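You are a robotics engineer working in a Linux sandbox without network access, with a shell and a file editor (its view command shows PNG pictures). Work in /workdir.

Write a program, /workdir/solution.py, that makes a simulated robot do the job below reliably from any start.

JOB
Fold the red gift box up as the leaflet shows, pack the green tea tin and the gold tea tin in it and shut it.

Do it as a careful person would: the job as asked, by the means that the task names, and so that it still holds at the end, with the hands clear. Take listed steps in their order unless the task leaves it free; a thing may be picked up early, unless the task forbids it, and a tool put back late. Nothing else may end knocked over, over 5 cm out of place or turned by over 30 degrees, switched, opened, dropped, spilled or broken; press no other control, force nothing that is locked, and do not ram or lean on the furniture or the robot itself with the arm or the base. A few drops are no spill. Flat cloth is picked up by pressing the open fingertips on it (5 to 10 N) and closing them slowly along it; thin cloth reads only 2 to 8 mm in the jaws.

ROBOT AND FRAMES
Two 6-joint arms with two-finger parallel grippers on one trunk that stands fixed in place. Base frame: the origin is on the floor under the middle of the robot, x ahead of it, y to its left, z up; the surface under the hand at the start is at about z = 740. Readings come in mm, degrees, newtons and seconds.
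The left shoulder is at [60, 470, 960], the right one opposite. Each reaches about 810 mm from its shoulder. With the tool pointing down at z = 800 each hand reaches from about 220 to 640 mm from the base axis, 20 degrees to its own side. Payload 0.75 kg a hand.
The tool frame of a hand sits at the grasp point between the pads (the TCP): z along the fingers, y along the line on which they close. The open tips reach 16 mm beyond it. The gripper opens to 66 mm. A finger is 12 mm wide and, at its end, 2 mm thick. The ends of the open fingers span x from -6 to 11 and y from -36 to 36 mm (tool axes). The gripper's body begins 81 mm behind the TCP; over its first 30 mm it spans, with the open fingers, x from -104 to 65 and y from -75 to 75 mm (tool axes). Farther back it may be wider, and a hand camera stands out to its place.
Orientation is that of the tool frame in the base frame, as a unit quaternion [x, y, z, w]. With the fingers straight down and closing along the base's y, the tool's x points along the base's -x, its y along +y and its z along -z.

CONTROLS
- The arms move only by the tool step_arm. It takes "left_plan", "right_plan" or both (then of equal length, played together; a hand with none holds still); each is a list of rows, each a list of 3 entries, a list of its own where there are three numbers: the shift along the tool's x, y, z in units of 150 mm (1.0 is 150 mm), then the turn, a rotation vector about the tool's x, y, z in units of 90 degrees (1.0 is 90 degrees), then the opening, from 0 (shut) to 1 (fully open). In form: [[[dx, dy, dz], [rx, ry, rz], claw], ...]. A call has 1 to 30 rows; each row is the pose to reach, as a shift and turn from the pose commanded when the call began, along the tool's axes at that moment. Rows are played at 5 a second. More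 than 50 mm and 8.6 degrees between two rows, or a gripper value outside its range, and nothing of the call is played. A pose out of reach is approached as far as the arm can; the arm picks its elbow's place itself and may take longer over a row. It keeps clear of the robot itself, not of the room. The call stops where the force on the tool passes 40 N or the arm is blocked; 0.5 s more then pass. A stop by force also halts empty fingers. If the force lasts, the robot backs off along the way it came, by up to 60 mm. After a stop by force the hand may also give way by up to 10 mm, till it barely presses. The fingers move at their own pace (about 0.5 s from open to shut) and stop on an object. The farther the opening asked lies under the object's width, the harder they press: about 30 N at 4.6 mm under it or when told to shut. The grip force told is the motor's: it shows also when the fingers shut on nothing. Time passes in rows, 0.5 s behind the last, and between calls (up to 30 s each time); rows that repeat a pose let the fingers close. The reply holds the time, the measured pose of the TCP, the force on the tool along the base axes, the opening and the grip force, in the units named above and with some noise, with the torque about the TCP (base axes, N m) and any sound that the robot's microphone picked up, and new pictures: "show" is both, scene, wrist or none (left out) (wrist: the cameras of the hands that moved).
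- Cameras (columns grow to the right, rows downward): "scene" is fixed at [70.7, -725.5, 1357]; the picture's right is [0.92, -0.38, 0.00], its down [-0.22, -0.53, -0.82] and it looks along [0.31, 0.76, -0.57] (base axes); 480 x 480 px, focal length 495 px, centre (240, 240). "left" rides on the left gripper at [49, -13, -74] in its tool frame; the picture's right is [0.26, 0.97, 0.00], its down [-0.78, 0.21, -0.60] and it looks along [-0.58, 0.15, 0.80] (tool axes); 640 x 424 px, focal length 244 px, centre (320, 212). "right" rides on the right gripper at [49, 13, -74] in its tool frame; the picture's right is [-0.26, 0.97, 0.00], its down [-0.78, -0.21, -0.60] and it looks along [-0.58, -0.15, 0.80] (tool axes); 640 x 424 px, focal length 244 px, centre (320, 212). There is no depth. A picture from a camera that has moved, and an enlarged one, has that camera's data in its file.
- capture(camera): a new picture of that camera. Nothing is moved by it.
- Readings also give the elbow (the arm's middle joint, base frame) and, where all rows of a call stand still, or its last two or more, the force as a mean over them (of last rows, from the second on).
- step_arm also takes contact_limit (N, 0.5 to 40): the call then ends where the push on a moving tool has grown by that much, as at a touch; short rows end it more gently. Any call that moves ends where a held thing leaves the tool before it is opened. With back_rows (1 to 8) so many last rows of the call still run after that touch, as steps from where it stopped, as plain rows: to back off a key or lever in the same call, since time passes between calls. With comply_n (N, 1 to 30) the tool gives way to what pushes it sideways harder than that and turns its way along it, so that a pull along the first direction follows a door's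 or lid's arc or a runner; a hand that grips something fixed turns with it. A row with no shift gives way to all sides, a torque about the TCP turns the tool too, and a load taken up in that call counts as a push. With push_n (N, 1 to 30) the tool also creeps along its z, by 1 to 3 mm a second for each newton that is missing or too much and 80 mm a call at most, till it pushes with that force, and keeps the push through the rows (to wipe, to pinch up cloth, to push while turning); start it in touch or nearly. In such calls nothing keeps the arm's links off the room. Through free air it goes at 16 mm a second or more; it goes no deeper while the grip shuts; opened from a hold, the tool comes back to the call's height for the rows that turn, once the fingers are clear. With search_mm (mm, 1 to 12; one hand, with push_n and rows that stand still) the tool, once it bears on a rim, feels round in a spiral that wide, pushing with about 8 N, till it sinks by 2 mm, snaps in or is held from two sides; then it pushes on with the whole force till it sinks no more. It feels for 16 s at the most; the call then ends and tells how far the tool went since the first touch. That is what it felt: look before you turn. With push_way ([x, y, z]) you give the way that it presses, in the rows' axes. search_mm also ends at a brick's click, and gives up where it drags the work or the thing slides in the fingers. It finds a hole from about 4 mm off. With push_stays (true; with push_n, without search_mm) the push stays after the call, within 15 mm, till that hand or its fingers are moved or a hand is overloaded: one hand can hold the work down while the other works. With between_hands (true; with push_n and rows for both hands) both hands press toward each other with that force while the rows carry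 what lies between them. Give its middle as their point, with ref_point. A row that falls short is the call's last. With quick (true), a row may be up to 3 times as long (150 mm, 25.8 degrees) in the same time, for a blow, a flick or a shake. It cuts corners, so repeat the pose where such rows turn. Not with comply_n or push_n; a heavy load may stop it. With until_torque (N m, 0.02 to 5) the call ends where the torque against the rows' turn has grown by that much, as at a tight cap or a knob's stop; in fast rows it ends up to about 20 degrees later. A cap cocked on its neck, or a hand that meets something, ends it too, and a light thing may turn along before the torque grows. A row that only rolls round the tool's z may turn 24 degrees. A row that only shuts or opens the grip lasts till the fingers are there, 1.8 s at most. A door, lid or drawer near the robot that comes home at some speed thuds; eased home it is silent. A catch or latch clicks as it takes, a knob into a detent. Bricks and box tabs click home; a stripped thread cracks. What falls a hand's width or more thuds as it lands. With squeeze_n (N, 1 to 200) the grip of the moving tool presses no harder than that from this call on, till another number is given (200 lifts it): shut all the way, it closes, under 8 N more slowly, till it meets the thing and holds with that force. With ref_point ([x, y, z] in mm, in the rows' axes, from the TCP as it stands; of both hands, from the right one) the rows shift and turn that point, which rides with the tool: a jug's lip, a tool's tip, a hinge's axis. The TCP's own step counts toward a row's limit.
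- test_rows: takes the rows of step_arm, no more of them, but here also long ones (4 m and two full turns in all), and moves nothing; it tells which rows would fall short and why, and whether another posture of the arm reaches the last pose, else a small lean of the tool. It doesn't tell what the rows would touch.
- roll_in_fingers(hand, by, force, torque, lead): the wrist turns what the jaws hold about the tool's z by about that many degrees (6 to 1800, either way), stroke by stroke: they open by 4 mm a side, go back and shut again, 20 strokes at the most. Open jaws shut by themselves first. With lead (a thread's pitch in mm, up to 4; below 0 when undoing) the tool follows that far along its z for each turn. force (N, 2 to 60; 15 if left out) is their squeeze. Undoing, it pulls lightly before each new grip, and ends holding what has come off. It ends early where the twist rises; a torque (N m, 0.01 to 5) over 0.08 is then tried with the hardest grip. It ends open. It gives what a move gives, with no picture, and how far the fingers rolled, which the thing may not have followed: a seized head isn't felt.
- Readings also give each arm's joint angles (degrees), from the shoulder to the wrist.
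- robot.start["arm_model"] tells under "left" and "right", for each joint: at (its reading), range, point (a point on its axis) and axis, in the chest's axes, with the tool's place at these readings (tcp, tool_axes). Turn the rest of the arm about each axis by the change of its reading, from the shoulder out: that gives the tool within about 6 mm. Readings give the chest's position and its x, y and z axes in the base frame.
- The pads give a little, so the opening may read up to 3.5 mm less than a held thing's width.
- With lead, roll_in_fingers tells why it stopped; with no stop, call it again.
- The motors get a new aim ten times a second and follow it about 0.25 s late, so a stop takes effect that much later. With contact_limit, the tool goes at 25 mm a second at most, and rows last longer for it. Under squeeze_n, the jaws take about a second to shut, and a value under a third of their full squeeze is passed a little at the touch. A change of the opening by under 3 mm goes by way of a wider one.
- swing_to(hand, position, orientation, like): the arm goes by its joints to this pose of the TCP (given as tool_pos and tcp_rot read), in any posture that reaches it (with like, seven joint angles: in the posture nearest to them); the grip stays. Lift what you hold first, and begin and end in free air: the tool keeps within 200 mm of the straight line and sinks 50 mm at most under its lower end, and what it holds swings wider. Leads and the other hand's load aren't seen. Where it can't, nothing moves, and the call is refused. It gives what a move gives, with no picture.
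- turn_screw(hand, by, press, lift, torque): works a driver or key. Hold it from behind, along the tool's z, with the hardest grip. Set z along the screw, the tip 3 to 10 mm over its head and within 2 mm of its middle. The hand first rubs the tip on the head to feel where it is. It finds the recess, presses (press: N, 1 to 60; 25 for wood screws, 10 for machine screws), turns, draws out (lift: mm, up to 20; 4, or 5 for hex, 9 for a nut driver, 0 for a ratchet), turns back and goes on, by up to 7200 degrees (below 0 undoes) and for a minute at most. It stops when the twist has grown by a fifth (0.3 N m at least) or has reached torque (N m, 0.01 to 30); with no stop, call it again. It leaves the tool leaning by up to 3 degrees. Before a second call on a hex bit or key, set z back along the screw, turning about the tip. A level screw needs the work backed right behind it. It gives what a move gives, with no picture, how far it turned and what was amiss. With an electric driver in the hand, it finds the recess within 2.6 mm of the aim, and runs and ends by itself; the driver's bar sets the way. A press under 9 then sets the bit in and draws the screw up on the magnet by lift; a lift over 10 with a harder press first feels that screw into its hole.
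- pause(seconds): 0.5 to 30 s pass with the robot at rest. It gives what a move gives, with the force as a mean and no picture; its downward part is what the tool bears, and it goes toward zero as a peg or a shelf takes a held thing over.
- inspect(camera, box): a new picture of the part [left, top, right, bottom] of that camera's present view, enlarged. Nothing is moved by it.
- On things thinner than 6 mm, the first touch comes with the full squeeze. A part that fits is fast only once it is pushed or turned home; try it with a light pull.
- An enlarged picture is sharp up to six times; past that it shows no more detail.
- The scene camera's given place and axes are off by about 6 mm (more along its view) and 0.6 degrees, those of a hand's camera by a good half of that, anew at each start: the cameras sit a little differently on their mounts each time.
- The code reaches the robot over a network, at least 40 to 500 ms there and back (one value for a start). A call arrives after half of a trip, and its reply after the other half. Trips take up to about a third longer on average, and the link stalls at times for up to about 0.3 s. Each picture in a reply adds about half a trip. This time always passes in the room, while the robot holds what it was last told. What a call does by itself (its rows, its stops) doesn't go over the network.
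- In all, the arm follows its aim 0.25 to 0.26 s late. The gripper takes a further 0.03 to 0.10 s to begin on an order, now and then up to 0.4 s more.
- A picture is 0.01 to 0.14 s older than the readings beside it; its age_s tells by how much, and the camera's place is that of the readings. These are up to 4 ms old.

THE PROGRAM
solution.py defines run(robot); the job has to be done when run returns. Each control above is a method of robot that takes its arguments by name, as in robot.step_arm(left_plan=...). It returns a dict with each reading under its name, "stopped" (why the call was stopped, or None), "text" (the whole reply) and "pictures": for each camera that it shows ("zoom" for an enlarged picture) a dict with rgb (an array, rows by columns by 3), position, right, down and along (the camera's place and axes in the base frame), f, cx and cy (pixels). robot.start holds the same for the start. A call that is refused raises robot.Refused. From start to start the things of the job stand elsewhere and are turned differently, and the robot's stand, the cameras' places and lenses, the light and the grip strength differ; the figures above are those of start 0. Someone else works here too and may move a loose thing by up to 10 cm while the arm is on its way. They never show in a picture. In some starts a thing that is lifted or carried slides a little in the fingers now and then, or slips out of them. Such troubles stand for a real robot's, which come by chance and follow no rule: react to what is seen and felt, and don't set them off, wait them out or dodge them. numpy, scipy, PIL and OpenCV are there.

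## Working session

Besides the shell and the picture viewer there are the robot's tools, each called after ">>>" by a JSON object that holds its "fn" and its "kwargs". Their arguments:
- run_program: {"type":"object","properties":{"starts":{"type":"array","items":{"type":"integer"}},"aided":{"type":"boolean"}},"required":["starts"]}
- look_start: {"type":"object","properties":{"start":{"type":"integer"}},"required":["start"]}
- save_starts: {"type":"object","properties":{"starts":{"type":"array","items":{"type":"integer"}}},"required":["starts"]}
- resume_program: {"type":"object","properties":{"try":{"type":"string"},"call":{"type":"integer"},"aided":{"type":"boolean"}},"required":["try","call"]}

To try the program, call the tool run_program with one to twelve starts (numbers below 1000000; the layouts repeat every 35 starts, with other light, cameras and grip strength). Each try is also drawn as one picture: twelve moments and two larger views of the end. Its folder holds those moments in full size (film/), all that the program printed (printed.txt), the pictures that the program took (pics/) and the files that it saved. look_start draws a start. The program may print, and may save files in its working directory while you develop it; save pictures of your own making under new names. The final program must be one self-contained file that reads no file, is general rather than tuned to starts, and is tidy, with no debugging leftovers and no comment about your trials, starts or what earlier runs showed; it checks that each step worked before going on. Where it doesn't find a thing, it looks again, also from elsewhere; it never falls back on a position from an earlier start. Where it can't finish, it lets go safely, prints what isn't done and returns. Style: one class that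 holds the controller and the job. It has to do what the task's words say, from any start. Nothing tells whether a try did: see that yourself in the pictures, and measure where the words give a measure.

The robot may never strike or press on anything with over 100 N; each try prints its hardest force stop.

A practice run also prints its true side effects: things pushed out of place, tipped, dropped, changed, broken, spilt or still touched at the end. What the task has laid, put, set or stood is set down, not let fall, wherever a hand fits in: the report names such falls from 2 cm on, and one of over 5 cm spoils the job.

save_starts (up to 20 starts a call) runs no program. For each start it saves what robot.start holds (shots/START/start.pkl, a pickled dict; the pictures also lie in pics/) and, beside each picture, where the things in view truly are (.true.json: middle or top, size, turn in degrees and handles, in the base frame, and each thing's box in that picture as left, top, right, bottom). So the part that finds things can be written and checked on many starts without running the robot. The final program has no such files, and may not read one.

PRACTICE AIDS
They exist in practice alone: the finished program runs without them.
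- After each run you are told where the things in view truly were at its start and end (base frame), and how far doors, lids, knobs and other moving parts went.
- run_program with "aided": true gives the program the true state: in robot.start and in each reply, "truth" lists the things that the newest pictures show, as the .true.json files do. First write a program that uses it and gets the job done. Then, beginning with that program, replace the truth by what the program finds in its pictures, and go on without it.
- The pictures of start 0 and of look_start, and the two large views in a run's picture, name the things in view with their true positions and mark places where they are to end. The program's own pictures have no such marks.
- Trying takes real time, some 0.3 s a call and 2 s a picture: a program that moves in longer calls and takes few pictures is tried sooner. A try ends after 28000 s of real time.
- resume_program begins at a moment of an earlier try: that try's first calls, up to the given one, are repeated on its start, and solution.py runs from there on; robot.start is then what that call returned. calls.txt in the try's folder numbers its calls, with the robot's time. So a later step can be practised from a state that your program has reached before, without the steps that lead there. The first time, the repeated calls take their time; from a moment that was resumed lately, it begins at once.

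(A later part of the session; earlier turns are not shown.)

```bash
cd /workdir && cat src/d_fold.py
```

```text
    # ------------------------------------------------------------------ hands at the box

    def on_panel(self, name, x, y, z=-CARD / 2, **angles):
        """A point of a panel, given on the flat blank, with that panel's crease or others at some angles."""
        state = self.state.copy()
        for key, angle in angles.items():
            state[SLOT[name if key == "angle" else key]] = angle
        axes, at = self.box_frames(state)[name]
        return at + axes @ vec(x, y, z)

    def stance(self, camera_side, lean_x=0.0, lean_y=0.0):
        """Tool axes with the fingers leaning toward the box's x and y, and the camera to a side."""
        fingers = unit(self.along_box(np.tan(np.radians(lean_x)), np.tan(np.radians(lean_y)), -1))
        closing = unit(np.cross(fingers, self.along_box(*camera_side)))
        return np.c_[np.cross(closing, fingers), closing, fingers]

    def inward(self, hand):
        return 1 if hand == self.front_hand else -1

    def leaning(self, hand, lean, lean_x=0.0):
        """Closing across the box, coming in from the hand's own end, with the camera on top."""
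        return self.stance((0, self.inward(hand)), lean_x, self.inward(hand) * lean)

    def across(self, lean):
        """Closing along the box, leaning toward the lid, with the camera toward the robot."""
        return self.stance((-self.far, 0), 0, lean)

    def behind(self, hand, lean):
        """Closing across the box, coming in from the hand's own end, with the camera underneath."""
        return self.stance((0, -self.inward(hand)), 0, self.inward(hand) * lean)

    @staticmethod
    def fingertip(axes, toward=None, width=OPENING):
        """The lowest point of the tip of the finger that lies toward a direction, or of the shut fingers."""
        y = 0 if toward is None else np.sign(axes[:, 1] @ toward) * width / 2
        return TIP + vec(-4.9 * np.clip(axes[2, 0] * 10, -1, 1), y, 1)

    def rise(self, hand, height):
        """Legs that take off the push and lift the fingers to a height over the table."""
        at, axes = self.aim(hand)
        tip = at + axes @ TIP
        return [dict(push=0 * UP, rows=1 + bool(self.arms[hand].push.any())),
                dict(to=vec(*tip[:2], max(tip[2], TABLE + height)), speed=16)]

    def over(self, hand, to, axes, ref=TIP, grip=None, height=85.0):
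        """Rows that rise, cross over at a height while the tool turns, and come down to a place."""
        above = vec(*to[:2], max(to[2], TABLE + height))
        for roll in (0, 90, -90):
            path = self.route(hand, *self.rise(hand, height), dict(axes=self.aim(hand)[1] @ turn(roll * UP)),
                              dict(to=above, axes=axes, ref=ref, grip=grip, rows=3), dict(to=to, ref=ref, speed=15))
            if self.joint_path(hand, path):
                break
        return path

    def move_over(self, hand, to, axes, ref=TIP, grip=None, height=85.0):
        self.play({hand: self.over(hand, to, axes, ref, grip, height)}, True)

    def stand_back(self, height=85.0):
        """Takes both hands to where they see the box from its two ends."""
        x, y, _ = self.state[SLOT["box"]]
        self.play({hand: self.over(hand, vec(np.clip(x, 360, 410), y + SIDE_OF[hand] * away, TABLE + 170),
                                   attitude(-90 * SIDE_OF[hand], 40, 180), grip=1, height=height)
                   for hand, away in ((self.front_hand, 150), (self.lid_hand, 290))}, True)

    def press(self, hand, spot, force):
        """Rows that set the shut fingers down on a spot and push."""
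        return self.route(hand, dict(to=spot, ref=self.fingertip(self.aim(hand)[1]), speed=4),
                          dict(push=-force * UP, rows=3))

    def hold(self, hand, y, axes, force=18.0):
        """Pins the card to the table on the box's middle line."""
        self.move_over(hand, self.on_box(0, y, 10), axes, self.fingertip(axes), 0)
        self.play({hand: self.press(hand, self.on_box(0, y, CARD), force)})

    def work(self, hand, path):
        """Plays rows of one hand; the other hand, which holds the card down, takes up their push."""
        other = HANDS[1 - HANDS.index(hand)]
        pose, arm = self.aim(other), self.arms[other]
        self.play({hand: path, other: [(*pose, arm.grip, vec(*np.clip(-push[:2], -9, 9), arm.push[2])) for *_, push in path]})

    def trace(self, hand, tip, legs):
        return self.route(hand, *[{"ref": tip, **leg} for leg in legs])

    # ------------------------------------------------------------------ folding

    def pry(self, hand, edge, hinge, axes, to, force=11.0):
        """Raises a flat panel by the friction of a finger that presses on its edge, harder if the edge slips off."""
        out = self.along_box(*unit(np.subtract(edge, hinge)))
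        tip, radius = self.fingertip(axes, out), norm(np.subtract(edge, hinge))
        for more, height in ((0, 85), (2, 45), (4, 45)):
            self.move_over(hand, self.on_box(*edge, 25) + 6 * out, axes, tip, 1, height)
            self.look(hand, shift=1.5)
            spot, pivot, push = self.on_box(*edge), self.on_box(*hinge), force + more
            legs = [dict(to=spot + 4 * out + 8 * UP, speed=12), dict(to=spot + 4 * out, speed=4, push=-3 * UP),
                    dict(to=spot, push=-push * out - 3 * UP, rows=5), dict(push=-push * out, rows=2)]
            for angle in np.radians(np.linspace(4, to, 9)):
                radial = out * np.cos(angle) + UP * np.sin(angle)
                legs.append(dict(to=pivot + radius * radial, speed=4, push=2 * UP - push * radial))
            self.work(hand, self.trace(hand, tip, legs))
            reached = self.point(hand, tip) - pivot
            self.work(hand, self.line(hand, spot + 9 * out + radius * np.sin(angle) * UP, ref=tip, speed=10, push=0 * UP))
            if np.hypot(reached @ out, reached[2]) > radius - 4.5:
                return
        raise Failure("the card's edge slips off the finger")

    def swing(self, hand, edge, hinge, axes, start, to, wait):
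        """Folds a raised panel far over with the inner face of a finger, so that it stands when let go."""
        edge, hinge = self.on_box(*edge), self.on_box(*hinge)
        out, radius, legs = unit(edge - hinge), norm(edge - hinge), []
        tip = self.fingertip(axes, out, OPENING / 2)
        for angle in np.linspace(start, to, int((to - start) / 12) + 2):
            radial = out * np.cos(np.radians(angle)) + UP * np.sin(np.radians(angle))
            outside = np.cross(radial, np.cross(out, UP))
            spot = hinge + CARD / 2 * (UP + outside) + radius * radial - 9 * (UP if angle < 90 else radial)
            spot[2] = max(spot[2], TABLE + 1.5)
            legs.append(dict(to=spot, speed=7, rows=1 if legs else 2,
                             push=-5 * radial * np.clip((85 - angle) / 25, 0, 1) - outside * np.clip(angle / 35, 1, 6)))
        self.move_over(hand, legs[0]["to"] + 8 * out + 15 * UP, axes, tip, 0.5, 35 + 0.6 * start)
        legs.insert(0, dict(to=legs[0]["to"] + 7 * out, speed=10))
        self.work(hand, self.trace(hand, tip, legs + [dict(push=-4 * out - 10 * UP, rows=3)] * bool(wait)))
        if wait:
            self.robot.pause(seconds=wait)
        way_out = ((-0.54, 0.68), (-0.24, 0.87), (0.18, 0.98), (0.22, 1.6)) if wait else ((1, 0.75), (1, 1.7))
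        self.work(hand, self.trace(hand, tip, [dict(to=hinge + radius * (x * out + z * UP), push=0 * UP, speed=10)
                                               for x, z in way_out]))

    def fold_up(self, hand, name, y, to, wait):
        """Folds a side wall or a wing of the lid; the finger works on it at y."""
        hinge, edge = PANELS[name][1][0], max((x for x, _ in PANELS[name][3]), key=abs)
        side = np.sign(edge)
        axes = self.easiest(hand, [self.leaning(hand, lean, -4 * side) for lean in (36, 32, 28, 39, 42)],
                            self.on_box(edge - 25 * side, y), self.on_box(35 * side, y, 20))
        if self.angle(name) < 8:
            self.pry(hand, (edge, y), (hinge, y), axes, 2150 / abs(edge - hinge))
            self.expect(name, 10, 5)
        y += 10 * np.sign(y)
        self.swing(hand, (edge, y), (hinge, y), axes, self.angle(name), to, wait)

    def fold_side(self, side, attempt):
        self.hold(self.lid_hand, -36, self.leaning(self.lid_hand, 40))
        self.fold_up(self.front_hand, "side" + side, -40, 158 + 3 * attempt, 12)
        for name, angle in (("side", 91), ("front ear", -28), ("back ear", -30)):
            self.expect(name + side, angle, 8)

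    def fold_ear(self, hand, name, to):
        """Swings an ear in with low pushes, which leave the side standing: first one finger, then the other."""
        side, end = np.sign(PANELS[name][3][0])
        out, start = self.along_box(side, 0), self.angle(name)

        def spot(angle, radius=46, height=10):
            return self.on_panel(name, side * (86.5 + height), end * (78.2 + radius), angle=angle)

        axes = self.easiest(hand, [self.leaning(hand, lean) for lean in (32, 28, 36, 40, 44, 25)],
                            self.on_box(112 * side, 35 * end, 10), self.on_box(15 * side, 70 * end, 10))
        outer, inner = self.fingertip(axes, out, 50), self.fingertip(axes, -out)
        self.move_over(hand, spot(start - 10), axes, outer, 50 / OPENING)
        legs = [dict(to=spot(angle), speed=7) for angle in np.linspace(start, 112, 9)]
        legs += [dict(to=spot(angle, radius), speed=10) for angle, radius in ((85, 46), (55, 50), (32, 58))]
        legs += [dict(to=spot(40, 58), ref=inner, grip=1, speed=10, rows=4)]
        legs += [dict(to=spot(angle, 42), ref=inner, speed=7) for angle in np.linspace(60, to, 9)] + [dict(rows=10)]
        legs += [dict(to=spot(angle, 42), ref=inner, speed=10) for angle in np.linspace(to, 65, 6)[1:]]
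        self.play({hand: self.trace(hand, outer, legs)})
        self.expect(name, 90, 8)

    def fold_ears(self, end, attempt):
        hand, other = (self.front_hand, self.lid_hand)[::1 if end == "front" else -1]
        self.hold(other, 20 if end == "front" else 10, self.leaning(other, 30 if end == "front" else 22))
        for side in self.sides:
            if self.angle(f"{end} ear{side}") < 80:
                self.fold_ear(hand, f"{end} ear{side}", 168 + 3 * attempt)
            self.expect("side" + side, self.angle("side" + side) - 3, 5)

    def right_sides(self, attempt):
        """Presses the sides upright again, which the work on the ears leaves leaning out."""
        hand, axes = self.front_hand, self.leaning(self.front_hand, 30)
        self.hold(self.lid_hand, 34, self.leaning(self.lid_hand, 22), 20)
        for side in self.sides:
            sign = int(side + "1")
            tip = self.fingertip(axes, self.along_box(sign, 0))
            self.move_over(hand, self.on_box(112 * sign, -45, 40), axes, tip, 1)
            self.work(hand, self.trace(hand, tip, [
                dict(to=self.on_box((86 - 3 * attempt) * sign, -45, 40), speed=6, push=self.along_box(-3 * sign, 0)),
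                dict(rows=10), dict(to=self.on_box(104 * sign, -45, 40), speed=8, push=0 * UP)]))
            self.expect("side" + side, 91, 4)

    def roll_rows(self, keys):
        """Rows that lead the inner wall with a fingertip through keys like those of ROLL."""
        def spot(key):
            place = self.on_panel("inner", 0, -141.4 - key[3], front=key[0], top=key[1], inner=key[2])
            return np.maximum(place, [-np.inf, -np.inf, TABLE + 3])

        path, width = [], self.arms[self.front_hand].grip * OPENING
        for a, b in zip(keys, keys[1:]):
            count = int(max(norm(spot(a) - spot(b)) / 5, abs(a[4] - b[4]) / 4, abs(a[5] - b[5]) / 10)) + 1
            for key in np.linspace(a, b, count + 1)[1:]:
                axes, width = self.across(key[4]), key[5] if abs(key[5] - width) > 3.1 else width
                path.append((spot(key) - axes @ self.fingertip(axes, self.along_box(0, 1), width), axes,
                             width / OPENING, self.along_box(0, *key[6:])))
        return path

    def roll_front(self, attempt):
        """Raises the front wall and rolls its top and the inner wall over the ears."""
        hand = self.front_hand
        self.hold(self.lid_hand, 44, self.leaning(self.lid_hand, 30), 22)
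        self.pry(hand, (0, -193.3), (0, -138), self.across(6), 55, 9)
        axes = self.across(36)
        tip = self.fingertip(axes)
        self.move_over(hand, self.on_box(0, -204, 10), axes, tip, 0, 50)
        self.play({hand: self.trace(hand, tip, [dict(to=self.on_box(0, -201, 3), speed=4),
                                                dict(to=self.on_box(0, -186, 3), speed=5)])})
        self.work(hand, self.roll_rows(ROLL))
        self.play({hand: self.route(hand, dict(to=self.on_box(0, -72, 24), axes=self.across(-5), rows=2, push=-2 * UP),
                                    dict(grip=0, rows=5))})
        for _ in range(3):
            self.play({hand: self.route(hand, dict(to=self.on_box(0, -76, 24), axes=self.across(12), rows=5),
                                        dict(axes=self.across(-5), rows=5))})
            if self.arms[hand].width < 10.5:
                break
        self.go(hand, grip=0.5, push=0 * UP, rows=3)
        for name, angle in (("front", 90), ("top", 78), ("inner", 101)):
            self.expect(name, angle, 3)
        for side in self.sides:
            self.expect("front ear" + side, 90, 0.5)

    def seat_front(self, attempt):
        """Presses on the rolled wall till its tabs click into the floor."""
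        hand, x = self.front_hand, (0, 45, -45)[attempt]
        self.move_over(hand, self.on_box(x, -77.5, 68), self.across(0), grip=0)
        self.play({hand: self.press(hand, self.on_box(x, -77.5, 56), 14 + 4 * attempt)})
        self.robot.pause(seconds=0.5)
        for name, angle in (("front", 89.5), ("top", 83), ("inner", 96.3)):
            self.expect(name, angle, 0.7)

    def carry_tray(self, place):
        """Slides the tray over the table by its front wall."""
        hand = self.front_hand
        self.move_over(hand, self.on_box(0, -78, 29), self.across(0), grip=0.5)
        self.go(hand, grip=0, rows=5)
        if not 5 < self.arms[hand].width < 12:
            raise Failure("the front wall is not in the fingers")
        ahead = self.point(self.lid_hand) + [0, place[1] - self.state[SLOT["box"]][1], 0]
        self.state[SLOT["box"]] = place
        self.play({hand: self.line(hand, self.on_box(0, -78, 30), self.across(0), speed=15),
                   self.lid_hand: self.line(self.lid_hand, ahead, speed=20)})
        self.go(hand, grip=0.5, rows=4)

    def fold_wing(self, side, attempt):
        self.hold(self.front_hand, 220, self.across(33))
        self.fold_up(self.lid_hand, "wing" + side, 230, 170, 2 + 6 * attempt)
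        self.expect("wing" + side, 99, 8)

    def fold_flap(self, attempt):
        """Folds the flap so far only that it will later spring against the inner wall and keep the lid shut."""
        self.hold(self.front_hand, 186, self.across(22))
        if self.angle("flap") < 8:
            self.pry(self.lid_hand, (0, 332.7), (0, 287.7), self.across(-5), 48)
            self.expect("flap", 10, 5)
        self.swing(self.lid_hand, (0, 332.7), (0, 287.7), self.across(-35), self.angle("flap"), 120 + 8 * attempt, 0)
        self.expect("flap", 60, 8)

    def lift_lid(self, to=55):
        """Takes the lid by its flap and creases it, so that it stays clear of the table."""
        hand, flap = self.lid_hand, self.angle("flap")

        def grip_at(lid, bend=0.0, along=22):
            return dict(to=self.on_panel("flap", 0, 287.7 + along, 0, lid=lid, flap=flap + bend),
                        axes=self.across(lid + flap + bend - 90), speed=12)

        self.move_over(hand, grip_at(0, along=70)["to"], grip_at(0)["axes"], grip=0.45)
        self.play({hand: self.route(hand, grip_at(0), dict(grip=0, rows=4),
                                    *[grip_at(part * to, -15 * part) for part in np.linspace(0.1, 1, 10)],
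                                    dict(rows=10), *[grip_at(to - back) for back in (10, 20, 30)])})
        self.play({hand: self.route(hand, dict(grip=0.6, rows=4), grip_at(to - 30, along=80))})
        self.expect("lid", 20, 6)

    def on_lid(self, back, total, along, gap=0.0):
        """A point over the lid's outer face, with the back wall and the lid at angles to the table."""
        return self.on_panel("lid", 0, 134.7 + along, -CARD / 2 - gap, back=back, lid=total - back)

    def raise_back(self, attempt):
        """Wedges a finger under the lid and raises the back wall by a push next to the crease between them."""
        hand, tip = self.lid_hand, TIP + [-4.9, 0, 1]
        self.hold(self.front_hand, -5, self.leaning(self.front_hand, 15), 22)
        if self.angle("back") + self.angle("lid") < 15:
            self.lift_lid()
            self.look(hand, shift=1.5, scan=["lid"])
            if self.angle("back") + self.angle("lid") < 12:
                raise Failure("the lid is still flat")
        self.move_over(hand, self.on_box(0, 335, 60), self.behind(hand, 46), tip, 0, 140)
        legs = [dict(to=self.on_box(0, 300, 24), speed=12)]
        legs += [dict(to=self.on_lid(0, total, np.interp(total, [20, 72], [132, 105])), speed=8 + total / 12,
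                      axes=self.behind(hand, min(52, 44 + total / 5))) for total in np.linspace(10, 72, 10)]
        legs += [dict(to=self.on_lid(0, 78, 40), speed=10)]
        legs += [dict(to=self.on_lid(back, max(78, back + 30), 40), speed=5,
                      push=2 * self.along_box(0, -np.sin(np.radians(back)), np.cos(np.radians(back))))
                 for back in range(0, 85, 6)]
        self.work(hand, self.trace(hand, tip, legs))
        self.robot.pause(seconds=8)
        self.work(hand, self.trace(hand, tip, [
            dict(to=self.on_lid(35, 62, 40), speed=8, push=0 * UP, axes=self.behind(hand, 68)),
            dict(to=self.on_box(0, 230, 75))]))
        self.expect("back", 42, 8)
        self.expect("lid", 24, 8)

    def shut_lid(self, attempt):
        """Swings the lid over the tray, tucks the flap in behind the front wall and presses the lid home."""
        front, rear, tip = self.front_hand, self.lid_hand, TIP + [0, 0, 1]
        back, lid = self.angle("back"), self.angle("lid")

        def push_lid(back, total, along=45):
            lean = np.interp(total, [90, 160], [68, 42])
            return dict(to=self.on_lid(back, total, along, abs(4.9 * np.sin(np.radians(total + lean)))), speed=5,
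                        axes=self.behind(rear, lean), push=self.along_box(0, -2))

        def push_flap(total, flap, force=0.0, gap=0.0):
            return dict(to=self.on_panel("flap", 0, 307.7, -CARD / 2 - 1 - gap, back=90, lid=total - 90, flap=flap),
                        speed=12 if gap else 4, push=self.along_box(0, force))

        self.move_over(front, self.on_box(0, -100, 40), self.leaning(front, 40), grip=1)
        self.go(front, self.on_box(0, -83, 40), ref=TIP + [4.9, 0, 1], speed=4)
        self.move_over(rear, self.on_box(0, 270, 90), self.behind(rear, 68), tip, 0, 140)
        self.go(rear, self.on_lid(back, back + lid, 45, 15), ref=tip, free=True)
        self.work(rear, self.trace(rear, tip, [push_lid(angle, angle + 28) for angle in np.linspace(back, 90, 5)]
                                   + [push_lid(90, total, 55) for total in (128, 138, 148)]))
        self.play({front: self.route(front, dict(to=self.on_box(0, -115, 45), push=0 * UP, speed=12),
                                     dict(to=self.on_box(0, -125, 125), axes=self.across(50), grip=0))}, True)
        self.expect("back", 90, 1)
        self.expect("lid", 60, 4)
        self.look(front, shift=2)
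        total, flap = 90 + self.angle("lid"), self.angle("flap")
        if total < 140:
            raise Failure("the lid has not come down")
        self.play({front: self.trace(front, tip, [push_flap(total, flap, gap=12), push_flap(total, flap + 2),
                                                  push_flap(total + 3, flap + 10)])})
        self.play({rear: self.route(rear, dict(to=self.point(rear) + self.along_box(0, 15, 12), push=0 * UP, speed=10),
                                    dict(to=self.on_box(0, 102, 75), speed=15), dict(to=self.on_box(0, 98, 40), speed=15),
                                    dict(to=self.on_box(0, 84, 44), ref=TIP + [-4.9, 0, 1], speed=4))})
        self.play({front: self.trace(front, tip, [
            push_flap(total + 3, 85, 2), push_flap(156, 100, 3), push_flap(160, 106, 3), push_flap(169, 105, 3),
            dict(to=self.on_box(0, -92, 68), push=0 * UP, speed=6), dict(to=self.on_box(0, -92, 110)),
            dict(to=self.on_box(0, -45, 110)), dict(to=self.on_box(0, -48, 57), speed=5), dict(push=-3 * UP, rows=3)])})
        self.robot.pause(seconds=10)
        self.play({front: self.route(front, *self.rise(front, 100)),
                   rear: self.route(rear, dict(rows=8), dict(to=self.on_box(0, 110, 50), speed=5))})
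        for name, angle in (("back", 88), ("lid", 92), ("flap", 88)):
            self.expect(name, angle, 4)
```

```bash
cd /workdir && cat src/e_pack.py src/f_job.py src/z_tail.py
```

```text
    # ------------------------------------------------------------------ the tins

    def hand_for(self, colour):
        """The hand on whose side of the back wall a tin lies."""
        return self.front_hand if self.in_box(vec(*self.tins[colour][:2], TABLE))[1] < 80 else self.lid_hand

    def tin_stance(self, hand, place, lean):
        """Closing across a tin and leaning along it, away from the shoulder; with no lean given, as reach asks."""
        way = place[:2] - self.arms[hand].points[0][:2]
        if lean is None:
            return attitude(heading(way), np.interp(norm(way), [400, 650], [5, 32]))
        return attitude(heading(way) + wrap(2 * (place[2] + 90 - heading(way))) / 2, lean)

    def seek_tins(self, colours):
        """Looks over the table at both sides of the box, from one place after another."""
        for x, y, tilt in ((440, 330, 8), (330, 330, 8), (460, 300, 28), (420, 430, 8), (440, 170, 8)):
            self.play({hand: self.over(hand, vec(x, side * y, TABLE + 250), attitude(0, tilt), grip=1, height=250)
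                       for hand, side in SIDE_OF.items()}, True)
            views = [self.take(hand) for hand in HANDS]
            for colour in list(colours):
                place = self.find_tin(colour, views)
                if place is not None:
                    self.tins[colour], colours = place, set(colours) - {colour}
            if not colours:
                return
        raise Failure(f"the {' and the '.join(colours)} tin cannot be found")

    def close_in(self, colour, heights, lean=None, height=85.0):
        """Brings a hand down over a tin, looking at it from each height in turn, and again if it has been moved."""
        left_to_do = list(heights)
        for _ in range(len(heights) + 7):
            hand, place = self.hand_for(colour), self.tins[colour]
            axes = self.tin_stance(hand, place, lean)
            to = vec(*place[:2], TABLE + left_to_do[0]) + 0.3 * (left_to_do[0] - 30) * axes[:, 0] * [1, 1, 0]
            self.move_over(hand, to, axes, grip=1, height=height if len(left_to_do) >= len(heights) else 0)
            found, height = self.find_tin(colour, [self.take(hand)]), 85.0
            if found is None:
                if left_to_do[0] < 160:
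                    left_to_do = [160, *heights]
                else:
                    self.seek_tins([colour])
                    self.stand_back(250)
                    left_to_do, height = list(heights), 250.0
                continue
            self.tins[colour] = found
            steady = norm(found[:2] - place[:2]) < 20 and abs(wrap(2 * (found[2] - place[2]))) < 30
            left_to_do = left_to_do[1:] if steady else list(heights)
            if not left_to_do:
                return hand
        raise Failure(f"the {colour} tin does not keep its place")

    def slide_tin(self, colour, slide):
        """Slides a tin over the table under the shut fingers."""
        hand = self.close_in(colour, [90])
        spot, axes = vec(*self.tins[colour][:2], TABLE + TIN_HEIGHT), self.aim(hand)[1]
        to, tip = spot + [*slide, 0], self.fingertip(axes)
        self.move_over(hand, spot + 10 * UP, axes, tip, 0)
        self.play({hand: self.press(hand, spot, 13)})
        self.play({hand: self.route(hand, dict(push=6 * unit(to - spot) - 13 * UP, rows=2),
                                    dict(to=to, ref=tip, speed=6), dict(rows=2), *self.rise(hand, 0))})
        self.tins[colour][:2] = to[:2]
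        self.close_in(colour, [90])

    def pick_tin(self, colour, lean):
        """Takes a tin by its long sides; one that lies too far out is drawn nearer first."""
        for _ in range(3):
            x, y = self.tins[colour][:2] - self.arms[self.hand_for(colour)].points[0][:2]
            if np.hypot(x, y) > 535:
                self.slide_tin(colour, vec(np.sqrt(max(510 ** 2 - y ** 2, 250 ** 2)) - x, 0))
        hand = self.close_in(colour, [90, 34], lean)
        place = self.tins[colour]
        spot, axes = vec(*place[:2], TABLE + GRASP_HEIGHT), self.tin_stance(hand, place, lean)
        self.go(hand, spot + 22 * UP, axes, free=True, rows=2)
        self.go(hand, spot, speed=5)
        if self.point(hand)[2] > spot[2] + 6:
            raise Failure(f"a finger has landed on the {colour} tin")
        self.go(hand, grip=0, rows=4)
        if not self.holds_tin(hand):
            raise Failure(f"the {colour} tin is not in the fingers")
        return hand

    def holds_tin(self, hand):
        return self.arms[hand].grip == 0 and 50 < self.arms[hand].width < 59

    def lower_tin(self, hand, spot, axes, height):
        """Carries the held tin at a height and lowers it to a spot; tells whether it has come down there."""
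        self.move_over(hand, spot + 65 * UP, axes, height=height)
        self.go(hand, spot, speed=7)
        return self.point(hand)[2] < spot[2] + 14

    def pack_tin(self, colour, slot, attempt):
        """Lays a tin on the box's floor at an x; if that fails, it goes back to where it lay."""
        lean = 18 if self.hand_for(colour) == self.front_hand else 12
        hand = self.pick_tin(colour, lean)
        (at, axes), height = self.aim(hand), 90 if hand == self.front_hand else 240
        spot = self.on_box(slot, 3, CARD + GRASP_HEIGHT)
        try:
            if not self.lower_tin(hand, spot, self.behind(hand, lean), height):
                raise Failure(f"the {colour} tin has landed on something")
        except Failure:
            if self.holds_tin(hand):
                self.lower_tin(hand, at + axes @ TIP, axes, height)
            raise
        self.go(hand, grip=60.5 / OPENING, rows=4)
        self.play({hand: self.route(hand, dict(to=spot + 28 * UP, speed=5), dict(to=spot + 70 * UP, speed=15))})
        self.tins[colour] = vec(*spot[:2], self.state[SLOT["box"]][2])
        self.stand_back(height)
        self.move_over(self.front_hand, self.on_box(0, -50, 220), self.behind(self.front_hand, 14))
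        view = self.look(self.front_hand)[0]
        for colour in filter(self.packed, self.tins):
            found = self.find_tin(colour, [view])
            if found is None:
                self.seek_tins([colour])
            else:
                self.tins[colour] = found

    def packed(self, colour):
        """Whether a tin lies clear of the walls, and of where wings and flap will come."""
        corners = np.array([self.in_box(corner) for corner in self.tin_corners(self.tins[colour])])
        return np.abs(corners[:, 0]).max() < 74 and -69 < corners[:, 1].min() and corners[:, 1].max() < 79

    # ------------------------------------------------------------------ the job

    def survey(self):
        """Finds the blank, calibrates arms and cameras on it, and finds the free table and the tins."""
        views = [self.scene] + [self.make_view(hand, self.robot.start["pictures"][hand]) for hand in HANDS]
        mounted = {view.name: self.calibrate_mount(view) for view in views[1:]}
        _, self.state[SLOT["box"]] = self.find_shape(views, [view.card for view in views],
                                                     [panel[3] for panel in PANELS.values()], 0, range(0, 360, 3))
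        self.update(views[:1])
        middle = self.on_box(0, 65)[1] / 2
        for k, (x, y, z, azimuth, tilt, roll) in enumerate(SURVEY):
            self.play({hand: self.line(hand, vec(x, side * y + middle, z), attitude(side * azimuth, tilt, side * roll))
                       for hand, side in SIDE_OF.items()}, True)
            for hand in HANDS:
                views.append(self.take(hand))
                mounted[hand] = mounted[hand] or self.calibrate_mount(views[-1])
                if k == 0:
                    self.update(views[-1:], 8, (40, 28, 18, 12, 8, 5, 3, 3))
                else:
                    self.update(views[-1:])
        self.table_end = self.free_table(views)
        self.far = 1 if self.along_box(1, 0)[0] > 0 else -1
        self.sides = "+-"[::self.far]
        self.front_hand, self.lid_hand = HANDS[::-self.far]
        self.seek_tins(["green", "gold"])

    def place_at(self, y=None, room=120):
        """A place for the box, square to the robot: y toward the front hand, and with room beyond its middle."""
        _, now, yaw = self.state[SLOT["box"]]
        return vec(min(WORK_X, self.table_end - room), now if y is None else y * SIDE_OF[self.front_hand],
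                   yaw + wrap(90 - 90 * self.far - yaw))

    def is_at(self, place):
        return np.all(np.abs(self.state[SLOT["box"]] - place) < [6, 10, 3])

    def drag_blank(self, place):
        """Slides the blank over the table under the fingers of both hands, and makes up for their slip."""
        def carried(own, part):
            x, y, yaw = self.state[SLOT["box"]] + part * (place - self.state[SLOT["box"]])
            return turn(yaw * UP) @ vec(*own, CARD) + vec(x, y, TABLE)

        for hand, ys in ((self.front_hand, (-110, -160)), (self.lid_hand, (110, 160, 210))):
            choices = [(y, attitude(-90 * SIDE_OF[hand], lean)) for y in ys for lean in (20, 35, 10)]
            self.hold(hand, *max(choices, key=lambda choice: min(7, self.room(
                hand, choice[1], [carried((0, choice[0]), part) for part in (0, 0.5, 1)]))), 10)
        for _ in range(4):
            tips = {hand: self.fingertip(self.aim(hand)[1]) for hand in HANDS}
            owns = {hand: self.in_box(self.point(hand, tips[hand]))[:2] for hand in HANDS}
            longest = max(norm(carried(own, 1) - carried(own, 0)) for own in owns.values())
            paths = {}
            for hand, own in owns.items():
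                spots = [carried(own, part) for part in np.linspace(0, 1.05, 4 + int(longest / 8))]
                paths[hand] = self.trace(hand, tips[hand], [
                    dict(to=b, push=7 * (b - a) / (norm(b - a) + 0.5) - 10 * UP) for a, b in zip(spots, spots[1:])])
            self.play(paths)
            self.state[SLOT["box"]] = place
            self.look(*HANDS, shift=3 + longest / 12)
            if self.is_at(place):
                break

    def withdraw(self):
        """Lets go of what the fingers hold and lifts both hands off whatever they touch."""
        paths = {}
        for hand, arm in self.arms.items():
            grip = min(1.0, (arm.width + 15) / OPENING) if arm.grip == 0 and arm.width > 1.5 else arm.grip
            paths[hand] = self.route(hand, dict(grip=grip, rows=4), *self.rise(hand, 90))
        self.play(paths, True)

    def achieve(self, what, action, done, scan=(), height=85.0, tries=4):
        """Tries an action till a look from both hands shows that it is done."""
        for attempt in range(tries):
            if done():
                return
            try:
                action(min(attempt, 2))
                self.stand_back(height)
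            except Failure as trouble:
                print(f"Could not {what} at this try: {trouble}.")
                self.withdraw()
                self.stand_back(height)
            self.look(*HANDS, scan=scan)
        if not done():
            raise Failure(f"could not {what}")

    def bring(self, how, place):
        self.achieve("move the box", lambda attempt: how(place), partial(self.is_at, place))

    def way_out(self, colour, place, margin):
        """The shortest slide that takes a tin out of the way of the blank to a place, and of the hands there."""
        start, tin = self.state[SLOT["box"]], self.tins[colour]
        blank = np.vstack([panel[3] for panel in PANELS.values()])
        swept = np.vstack([outline @ turn(yaw * UP)[:2, :2].T + [x, y] for outline, (x, y, yaw) in
                           ((blank, start), (blank, (start + place) / 2), (np.array(WORKING_ROOM), place))])
        needed = cv2.convexHull(swept.astype(np.float32))
        outline = (TIN_OUTLINE + margin * np.sign(TIN_OUTLINE)) @ turn(tin[2] * UP)[:2, :2].T + tin[:2]
        for length in range(0, 400, 10):
            for angle in np.radians([0, 30, -30, 60, -60]):
                slide = length * vec(np.sin(angle), np.cos(angle) * np.sign(tin[1] - start[1]))
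                if (min(tin[0], 430) <= tin[0] + slide[0] <= max(tin[0], 520)
                        and cv2.intersectConvexConvex(needed, (outline + slide).astype(np.float32))[0] == 0):
                    return slide
        raise Failure(f"there is no room for the {colour} tin")

    def lay_out(self):
        """Brings the blank to where both hands reach all of it; tins in its way are slid aside first."""
        def bother(place):
            slides = [norm(self.way_out(colour, place, 0)) for colour in self.tins]
            return sum(slide ** 1.5 + 200 for slide in slides if slide)

        place = min((self.place_at(y, 155) for y in (40, 50, 30, 60, 20, 70, 10, 0)), key=bother)
        for colour in self.tins:
            self.achieve(f"clear the {colour} tin away",
                         lambda attempt: self.slide_tin(colour, self.way_out(colour, place, 12)),
                         lambda: not self.way_out(colour, place, 0).any())
        self.bring(self.drag_blank, place)

    def fold_tray(self):
        for side, room in zip(self.sides, (155, 120)):
            self.bring(self.drag_blank, self.place_at(room=room))
            self.achieve("fold a side up", partial(self.fold_side, side), lambda: self.angle("side" + side) > 80,
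                         [part + side for part in ("side", "front ear", "back ear")])
        for end in ("front", "back"):
            ears = [f"{end} ear{side}" for side in self.sides]
            self.achieve(f"fold the {end} ears in", partial(self.fold_ears, end),
                         lambda: min(map(self.angle, ears)) > 80, ears + ["side+", "side-"])
        self.achieve("stand the sides upright", self.right_sides,
                     lambda: min(self.angle("side+"), self.angle("side-")) > 89, ["side+", "side-"])
        self.achieve("roll the front wall", self.roll_front, lambda: self.angle("front") > 82, ["front", "top", "inner"])
        self.achieve("click the inner wall home", self.seat_front, lambda: self.heard.count("click") >= 2)

    def fold_lid(self):
        for side, room, y in zip(self.sides, (142, 120), (135, None)):
            self.bring(self.carry_tray, self.place_at(y, room))
            self.achieve("fold a wing up", partial(self.fold_wing, side), lambda: self.angle("wing" + side) > 93,
                         ["wing" + side])
        self.achieve("fold the flap up", self.fold_flap, lambda: self.angle("flap") > 48, ["flap"])
        self.achieve("raise the back wall", self.raise_back, lambda: self.angle("back") > 25, ["back", "lid"])

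    def pack(self):
        self.bring(self.carry_tray, self.place_at(0))
        for colour in ("green", "gold"):
            slot = SLOT_X * self.far * self.inward(self.hand_for(colour))
            self.achieve(f"pack the {colour} tin", partial(self.pack_tin, colour, slot), partial(self.packed, colour),
                         height=240)

    def shut(self):
        self.achieve("shut the lid", self.shut_lid,
                     lambda: self.angle("back") > 80 and self.angle("back") + self.angle("lid") > 173, ["back", "lid", "flap"])

    def run(self):
        """Does the job; where that fails, lets go and tells what is left."""
        stages = [("find the blank and the tins", self.survey), ("lay the blank out", self.lay_out),
                  ("fold the tray", self.fold_tray), ("fold the lid", self.fold_lid),
                  ("pack the tins", self.pack), ("shut the box", self.shut)]
        for number, (_, stage) in enumerate(stages):
            try:
                stage()
            except Failure as trouble:
                print(f"Giving up: {trouble}. Not done: {', '.join(name for name, _ in stages[number:])}.")
                with suppress(Failure):
                    self.withdraw()
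                return
        print("The box is folded, packed and shut.")


def run(robot):
    GiftBoxJob(robot).run()
```

```bash
cd /workdir && cat t/dev.py t/build.py t/all.py t/s.sh; cat t/dry2.py; cat t/q.py; ls runs | tail -20
```

```text
# ---- development aids
import pickle, base64, zlib, time, traceback, builtins
np.set_printoptions(precision=1, suppress=True, linewidth=200)
NAME={'right side':'side+','left side':'side-','right front ear':'front ear+','left front ear':'front ear-','right back ear':'back ear+','left back ear':'back ear-','front wall':'front','wall top':'top','inner wall':'inner','back wall':'back','lid':'lid','right lid wing':'wing+','left lid wing':'wing-','lid flap':'flap'}
SHORT={n:''.join(w[0] for w in n.split())+n[-1] if n[-1] in '+-' else n for n in CREASES}
OVERRIDE=False
def truth_of(r):
    T={x['name'].replace('red gift box ',''):x for x in r.get('truth') or []};b=T.get('red gift box')
    return (b['centre'][:2]+[b['yaw'],b['tilt']] if b else None),{NAME[k]:v['now'] for k,v in T.items() if k in NAME},T
def pack_view(v):
    p=dict(v.picture);p['rgb']=cv2.imencode('.png',p['rgb'])[1]
    return dict(name=v.name,picture=p,q=getattr(v,'q',None),width=getattr(v,'width',None),n=getattr(v,'n',0))
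def unpack_view(j,d):
    p=dict(d['picture']);p['rgb']=cv2.imdecode(p['rgb'],1);v=j.make_view(d['name'],p);v.q,v.width,v.n=d['q'],d['width'],d['n'];return v
class Spy:
    def __init__(s,robot,n=0):
        s.r=robot;s.start=robot.start;s.n=n;s.Refused=robot.Refused;s.job=None;s.out=open('out.txt','w');s.log=open('log.pkl','wb');s.truth={};s.last={};s.clock=0
    def p(s,*a): builtins.print(f'[{s.n}]',*a,file=s.out,flush=True)
    def keep(s,*a): pickle.dump((s.n,*a),s.log);s.log.flush()
    def __getattr__(s,name):
        def f(**k):
            try: r=getattr(s.r,name)(**k)
            except s.Refused as e: s.p('  > REFUSED',str(e)[:200]);raise
            s.n+=1;s.last=r;s.clock=r.get('clock',s.clock)
            for l in r['text'].split('\n'):
                if name in('step_arm','pause') and not l.startswith(('stops so far','left_','right_','chest','clock','left joints','right joints','truth')): s.p('  >',l[:220])
            if r.get('truth') and r.get('pictures'): s.truth.update({x['name']:x for x in r['truth']})
            return r
        return f
    def snap(s,tag=''):
        s.keep('snap',pickle.dumps({k:v for k,v in s.job.__dict__.items() if k not in('robot','outline','scene')}),pack_view(s.job.scene));s.p('SNAP',tag,f't={s.clock:.0f}')
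def print(*a,**k):
    if SPY: SPY[0].p('PRINT',*a)
    builtins.print(*a,**k)
SPY=[]
def angles(a): return ' '.join(f'{SHORT[n]}={a[n]:.0f}' for n in CREASES if n in a and abs(a[n])>1.5)
def est(j): j.robot.p('   E',j.state[SLOT['box']],angles({n:j.angle(n) for n in CREASES}))
def judge(j,override=True):
    """compares the estimate with the truth seen since truth was cleared"""
    b,a,T=truth_of({'truth':list(j.robot.truth.values())})
    if not a: est(j);return
    d=j.state[SLOT['box']]-b[:3] if b else np.zeros(3);d[2]=wrap(d[2]);bad=[]
    j.robot.p('   T',b,angles(a),'| err',d,angles({n:j.angle(n)-v for n,v in a.items() if abs(j.angle(n)-v)>3}))
    if norm(d[:2])>10 or abs(d[2])>2.5:
        bad.append('box')
        if OVERRIDE and override: j.state[SLOT['box']]-=d
    for n,v in a.items():
        if abs(j.angle(n)-v)>12:
            bad.append(n)
            if OVERRIDE and override: j.expect(n,v,3)
    if bad: j.robot.p('   VISION MISS',bad)
def wrap_dev():
    G=GiftBoxJob;look,find_tin,achieve,take,take_close,survey=G.look,G.find_tin,G.achieve,G.take,G.take_close,G.survey
    def w_take(j,n): v=take(j,n);v.n=j.robot.n;j.robot.keep('view',pack_view(v),j.robot.last.get('truth'));return v
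    def w_close(j,P): v=take_close(j,P);v.n=j.robot.n;j.robot.keep('view',pack_view(v),j.robot.last.get('truth'));return v
    def w_look(j,*h,**k):
        before=(j.state.copy(),j.covariance.copy());j.robot.truth={};t=time.process_time();V=look(j,*h,**k)
        j.robot.keep('look',before,h,k,[v.n for v in V],list(j.robot.truth.values()),j.state.copy());judge(j);return V
    def w_tin(j,c,V):
        f=find_tin(j,c,V);t=j.robot.truth.get(c+' tea tin');j.robot.keep('tin',c,[v.n for v in V],j.state.copy(),t,f)
        if t:
            tp=vec(*t['centre'][:2],t['yaw']);d=None if f is None else vec(*(f-tp)[:2],wrap(2*(f-tp)[2])/2)
            j.robot.p('   TIN',c,t['centre'],t['yaw'],t['tilt'],'err',d,'' if d is not None and norm(d[:2])<11 and abs(d[2])<5 else 'TIN MISS')
        else: j.robot.p('   TIN',c,f)
        return f
    def w_achieve(j,what,action,done,*a,**k):
        def act(attempt):
            j.robot.snap(f'{what} #{attempt}');action(attempt)
        return achieve(j,what,act,done,*a,**k)
    def w_survey(j):
        survey(j);judge(j);j.robot.p('   offsets',*[j.offsets(h) for h in HANDS],'table end',j.table_end)
    pry=G.pry
    def w_pry(j,hand,edge,*a):
        n=j.robot.n;pry(j,hand,edge,*a)
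        if j.robot.n-n>8: j.robot.p('PRY repeated',edge,j.robot.n-n)
    G.pry=w_pry
    G.look,G.find_tin,G.achieve,G.take,G.take_close,G.survey=w_look,w_tin,w_achieve,w_take,w_close,w_survey
def where(j,h,ref=TIP,tag=''):
    at,ax=j.aim(h);j.robot.p(tag,h,'box',j.in_box(j.point(h,ref)),'aim',j.in_box(at+ax@ref),'q',j.arms[h].read_q.round(0),'w',j.arms[h].width)
def begin(robot):
    wrap_dev();spy=Spy(robot,RESUME[0] if RESUME else 0);SPY.append(spy);j=GiftBoxJob.__new__(GiftBoxJob)
    if RESUME:
        j.__dict__.update(pickle.loads(zlib.decompress(base64.b64decode(RESUME[1]))));j.robot=spy;j.outline=j.outline_samples()
        p=dict(RESUME[2]);p['rgb']=np.zeros((480,480,3),'u1');j.scene=j.make_view('scene',p)
    else:
        j.__init__(spy);spy.keep('start',robot.start)
    spy.job=j;return j
def run(robot):
    j=begin(robot)
    try: experiment(j)
    except Exception: j.robot.p(traceback.format_exc()[-900:])
    j.robot.snap('end');j.robot.p('cpu',time.process_time())
def cheat(j,cam='left'):
    j.robot.truth={};v=j.take(cam);judge(j,False);return v
def miss(j,h,tip):
    at,ax=j.aim(h);return j.point(h,tip)-at-ax@tip
def rep(j,h,tip,tag):
    if 'DRY' in globals(): return
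    o=HANDS[1-HANDS.index(h)];R=turn(-j.state[SLOT['box']][2]*UP)
    j.robot.p(tag,'tip',j.in_box(j.point(h,tip)),'miss',R@miss(j,h,tip),'other',R@miss(j,o,TIP),'F',R@np.array(j.robot.last.get(h+'_contact_force',[0,0,0])),'w',j.arms[h].width)
# build.py EXPERIMENT [RUN CALL] | build.py final
import sys,glob,pickle,base64,zlib,numpy as np
sys.path.insert(0,'t');from logs import records
src=''.join(open(f).read() for f in sorted(glob.glob('src/[a-y]_*.py')))
if sys.argv[1]=='final': open('solution.py','w').write(src+open('src/z_tail.py').read());sys.exit()
res=None
if len(sys.argv)>2:
    snaps={r[0]:r for r in records(sys.argv[2]) if r[1]=='snap'};n=int(sys.argv[3]) if len(sys.argv)>3 else max(snaps)
    pic={k:np.asarray(v).tolist() for k,v in snaps[n][3]['picture'].items() if k!='rgb'}
    res=(n,base64.b64encode(zlib.compress(snaps[n][2])).decode(),pic);print('resume',glob.glob(f'runs/{sys.argv[2]}*')[0],n)
open('solution.py','w').write(src+open('t/dev.py').read()+f'RESUME={res!r}\n'+open(f't/{sys.argv[1]}.py').read())
def experiment(j): j.run()
# s.sh RUN : short summary of all starts of a run
for d in runs/$1*; do echo "== $d $(grep -o 'table end.*' $d/out.txt) slips $(grep -c PRY $d/out.txt)"; grep -E "MISS|PRINT|>|#[1-9]|Trace|Error|SNAP end" $d/out.txt | grep -v "heard: click, click" | grep -v "None TIN MISS" | cut -c1-190 | head -${2:-12}; grep " T " $d/out.txt | tail -1 | cut -c1-200; done; date +%H:%M
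# offline dry run of the whole job: no pictures, perfect tracking
exec(open('t/lib.py').read());exec(open('t/hand.py').read())
import inspect
from scipy.spatial import cKDTree
TR=pickle.load(open('t/truth0.pkl','rb'))
class Dry(GiftBoxJob):
    check=False;holding=None
    def send(s,commands):
        for h in commands:
            a=s.arms[h];a.read_q=a.q.copy();a.width=66*a.grip or (54 if 'tin' in s.stack() else 8.4);a.read_pose=s.forward(a,a.q)[:2]
        s.rows.append(len(next(iter(commands.values()))));return True
    def stack(s): return '<'.join(f.function+(f':{f.lineno}' if 0 else '') for f in inspect.stack(0)[2:9] if f.function not in('<module>','play','work','go','move_over','<lambda>','achieve','whole','send'))
    def take(s,n): return None
    def look(s,*a,**k): pass
    def note(s,r):
        if not hasattr(s.arms['left'],'read_q'): GiftBoxJob.note(s,r)
    def find_tin(s,c,v):
        pass
        return s.tins[c].copy()
    def seat_front(s,a): GiftBoxJob.seat_front(s,a);s.heard+='click click'
    def withdraw(s): raise RuntimeError(s.fail)
    def play(s,paths,*a,**k):
        q5=99;room=99;worst={}
        for h in paths:
            Q=s.joint_path(h,paths[h])
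            if Q is None: s.fail=h+' '+s.stack();raise Failure('reach')
            Q=np.array(Q);q5=min(q5,np.abs(Q[:,4]).min());room=min(room,(70-Q[:,1]).min(),((Q[:,2]-27)/2).min(),(175-np.abs(Q[:,[3,5]])).min()/2)
        if q5<s.q5[0]: s.q5=(q5,s.stack())
        if room<s.rm[0]: s.rm=(room,s.stack())
        if s.check:
            for n in range(0,max(map(len,paths.values()))):
                Ps=[]
                for h in HANDS:
                    r=paths[h][min(n,len(paths[h])-1)] if h in paths else (*s.aim(h),s.arms[h].grip)
                    c,P=clearance(s,h,*r[:3]);Ps.append(P)
                    for col,pl in s.tins.items():
                        L=(P-vec(*pl[:2],750))@turn(pl[2]*UP);c[col,'any']=np.linalg.norm(np.maximum(abs(L)-[28,60,10],0),axis=1).min()
                    if s.check=='tins': c={k:v for k,v in c.items() if k[1]=='any' and 'tin' not in s.stack()}
                    for key,d in c.items(): worst[(h[0],)+key]=min(worst.get((h[0],)+key,99),d)
                worst['hands',]=min(worst.get(('hands',),99),cKDTree(Ps[0]).query(Ps[1])[0].min()-8)
            bad={' '.join(k):round(d) for k,d in worst.items() if d<(3 if k[-1]=='finger' else 6)}
            bad={k:v for k,v in bad.items() if s.seen.get(k)!=v};s.seen.update(bad)
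            if bad or (q5<10 and s.check!='tins'): print('   ',s.stack(),f'q5={q5:.0f}',bad)
        return GiftBoxJob.play(s,paths,*a,**k)
def dry_job(layout,box=None,check=False):
    st=pickle.load(open(f'shots/{layout}/start.pkl','rb'));t=TR[layout]
    j=Dry(SimpleNamespace(start=st,p=print,pause=lambda **k:None));j.check=check;j.rows=[];j.seen={};j.q5=(99,'');j.rm=(99,'')
    b=t['red gift box'];j.state[30:33]=box if box is not None else b['centre'][:2]+[b['yaw']]
    j.tins={c:vec(*t[c+' tea tin']['centre'][:2],t[c+' tea tin']['yaw']) for c in('green','gold')}
    j.far=1 if j.along_box(1,0)[0]>0 else -1;j.sides='+-'[::j.far];j.front_hand,j.lid_hand=HANDS[::-j.far]
    j.check=False
    for x,y,z,az,tilt,roll in SURVEY: j.play({h:j.line(h,vec(x,s*y+j.on_box(0,65)[1]/2,z),attitude(s*az,tilt,s*roll)) for h,s in SIDE_OF.items()},True)
    j.seek_tins(['green']);j.check=check;j.q5=(99,'')
    return j
def whole(j,*steps):
    try:
        for s in steps: s()
        return f'ok room {j.rm[0]:.0f} {j.rm[1]} | q5 {j.q5[0]:.0f} {j.q5[1]} | {sum(j.rows)/5+len(j.rows):.0f}s'
    except (RuntimeError,Failure) as e: return f'FAIL {e} {getattr(j,"fail","")}'
exec(open('t/dry2.py').read())
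for L in (map(int,sys.argv[1:]) if sys.argv[1:] else range(35)):
    j=dry_job(L,check=False);Dry.look=lambda s,*a,**k:[None]
    r=whole(j,j.lay_out);print(L,r[:70],end=' || ');j.state[30:33]=j.place_at(j.work_x,0);j.stand_back();j.rm=j.q5=(99,'');j.rows=[]
    r=whole(j,j.pack);print(r,flush=True)
055_start0
055_start1
055_start13
055_start16
055_start4
055_start7
056_start0
057_start0
058_start0
058_start1
058_start16
058_start7
059_start1
059_start2
059_start20
059_start22
059_start25
059_start32
059_start8
059_start9
```

```bash
cd /workdir && cat t/lib.py t/logs.py t/ft.py t/lo.py t/lk.py t/w.py
```

```text
import glob,sys,json
exec(''.join(open(f).read() for f in sorted(glob.glob('src/[a-y]_*.py')))+open('t/dev.py').read())
sys.path.insert(0,'t');from mont import mont;from logs import records
def offline(s):
    st=pickle.load(open(f'shots/{s}/start.pkl','rb')) if isinstance(s,int) else s
    return GiftBoxJob(SimpleNamespace(start=st,p=print))
def overlay(j,view,state=None):
    im=np.ascontiguousarray(view.picture['rgb']).copy();cam=j.camera(view,state);P,d=project(cam,j.outline_points(cam,j.box_frames(state))[0])
    for p in P[d>10]:
        if abs(p).max()<2000: cv2.circle(im,(int(round(p[0])),int(round(p[1]))),0,(0,255,255),-1)
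    return im
def load(run):
    """a job with the last snapshot's attributes, the packed views by call, and all records"""
    R=list(records(run));snap=[r for r in R if r[1]=='snap'];st=[r for r in R if r[1]=='start']
    if snap:
        j=GiftBoxJob.__new__(GiftBoxJob);j.__dict__.update(pickle.loads(snap[-1][2]));j.outline=j.outline_samples();j.robot=SimpleNamespace(p=print);j.scene=unpack_view(j,snap[-1][3])
    else: j=offline(st[0][2])
    return j,{r[0]:r[2] for r in R if r[1]=='view'},R
def true_state(j,truth):
    b,a,T=truth_of({'truth':truth});s=j.state.copy()
    for n,v in a.items(): s[SLOT[n]]=v
    if b: s[SLOT['box']]=b[:3]
    return s
import pickle,glob
def records(run):
    f=open(glob.glob(f'runs/{run}*/log.pkl')[0],'rb')
    while True:
        try: yield pickle.load(f)
        except (EOFError,pickle.UnpicklingError): return
exec(open('t/lib.py').read())
ims=[]
for run in sys.argv[1:]:
    j,V,R=load(run);snap=[r for r in R if r[1]=='snap'][0];j.__dict__.update(pickle.loads(snap[2]))
    st=[r for r in R if r[1]=='start'][0][2]
    views=[j.scene]+[unpack_view(j,V[k]) for k in sorted(V)[:6]]
    print(run,j.free_table(views),[j.free_table([v]) for v in views])
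    if len(sys.argv)==2:
        xs, ys = np.meshgrid(np.arange(512, 580, 8.0), np.arange(-240, 241, 20.0))
        for v in views:
            im=v.picture['rgb'].copy();P,d=project(j.camera(v),np.stack([xs, ys, 0 * xs + TABLE], -1).reshape(-1,3))
            for p in P[d>0]:
                if abs(p).max()<2000: cv2.circle(im,(int(p[0]),int(p[1])),1,(0,0,255),-1)
            ims.append(im)
if ims: mont(ims,4,w=380)
# lo.py RUN.. : replays the logged looks with the present code and lists the misses
exec(open('t/lib.py').read())
for run in sys.argv[1:]:
    j,V,R=load(run);n=0
    for r in R:
        if r[1]!='look': continue
        views=[unpack_view(j,V[k]) for k in r[5]];q=list(views)
        j.take=lambda h:q.pop(0);j.take_close=lambda P:q.pop(0)
        j.state,j.covariance=r[2][0].copy(),r[2][1].copy();j.look(*r[3],**r[4]);n+=1
        b,a,T=truth_of({'truth':r[6]})
        e={SHORT[k]:(round(j.angle(k)-v),round(r[7][SLOT[k]]-v)) for k,v in a.items() if max(abs(j.angle(k)-v),abs(r[7][SLOT[k]]-v))>5}
        d=j.state[SLOT['box']]-r[7][SLOT['box']]
        if e or abs(d).max()>1.5: print(run,r[0],d,e)
    print(run,n,'looks')
# lk.py RUN CALL [e]: the views of a look with the estimate drawn in (e: evidence too)
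exec(open('t/lib.py').read())
j,V,R=load(sys.argv[1]);r=[r for r in R if r[1]=='look' and r[0]==int(sys.argv[2])][0]
views=[unpack_view(j,V[n]) for n in r[5]];ims=[overlay(j,v,r[7]) for v in views]
if len(sys.argv)>3: ims+=[np.repeat((127+127*v.card).astype('u1')[...,None],3,2) for v in views]
mont(ims,3,w=520)
# w.py RUN COLS WIDTH [12l 13s | l | all | 10-20]
import sys,pickle,glob,cv2;sys.path.insert(0,'t');from mont import mont;from logs import records
ims=[];A=sys.argv[4:];R=[tuple(map(int,a.split('-'))) for a in A if '-' in a]
for r in records(sys.argv[1]):
    if r[1]!='view': continue
    n,c=r[0],r[2]['name']
    if {f'{n}{c[0]}',str(n),'all',c[0]}&set(A) or any(a<=n<=b for a,b in R):
        im=cv2.imdecode(r[2]['picture']['rgb'],1);cv2.putText(im,f'{n}{c[0]}',(3,22),0,.8,(0,255,255),2);ims.append(im)
mont(ims,int(sys.argv[2]),w=int(sys.argv[3]) or None)
```

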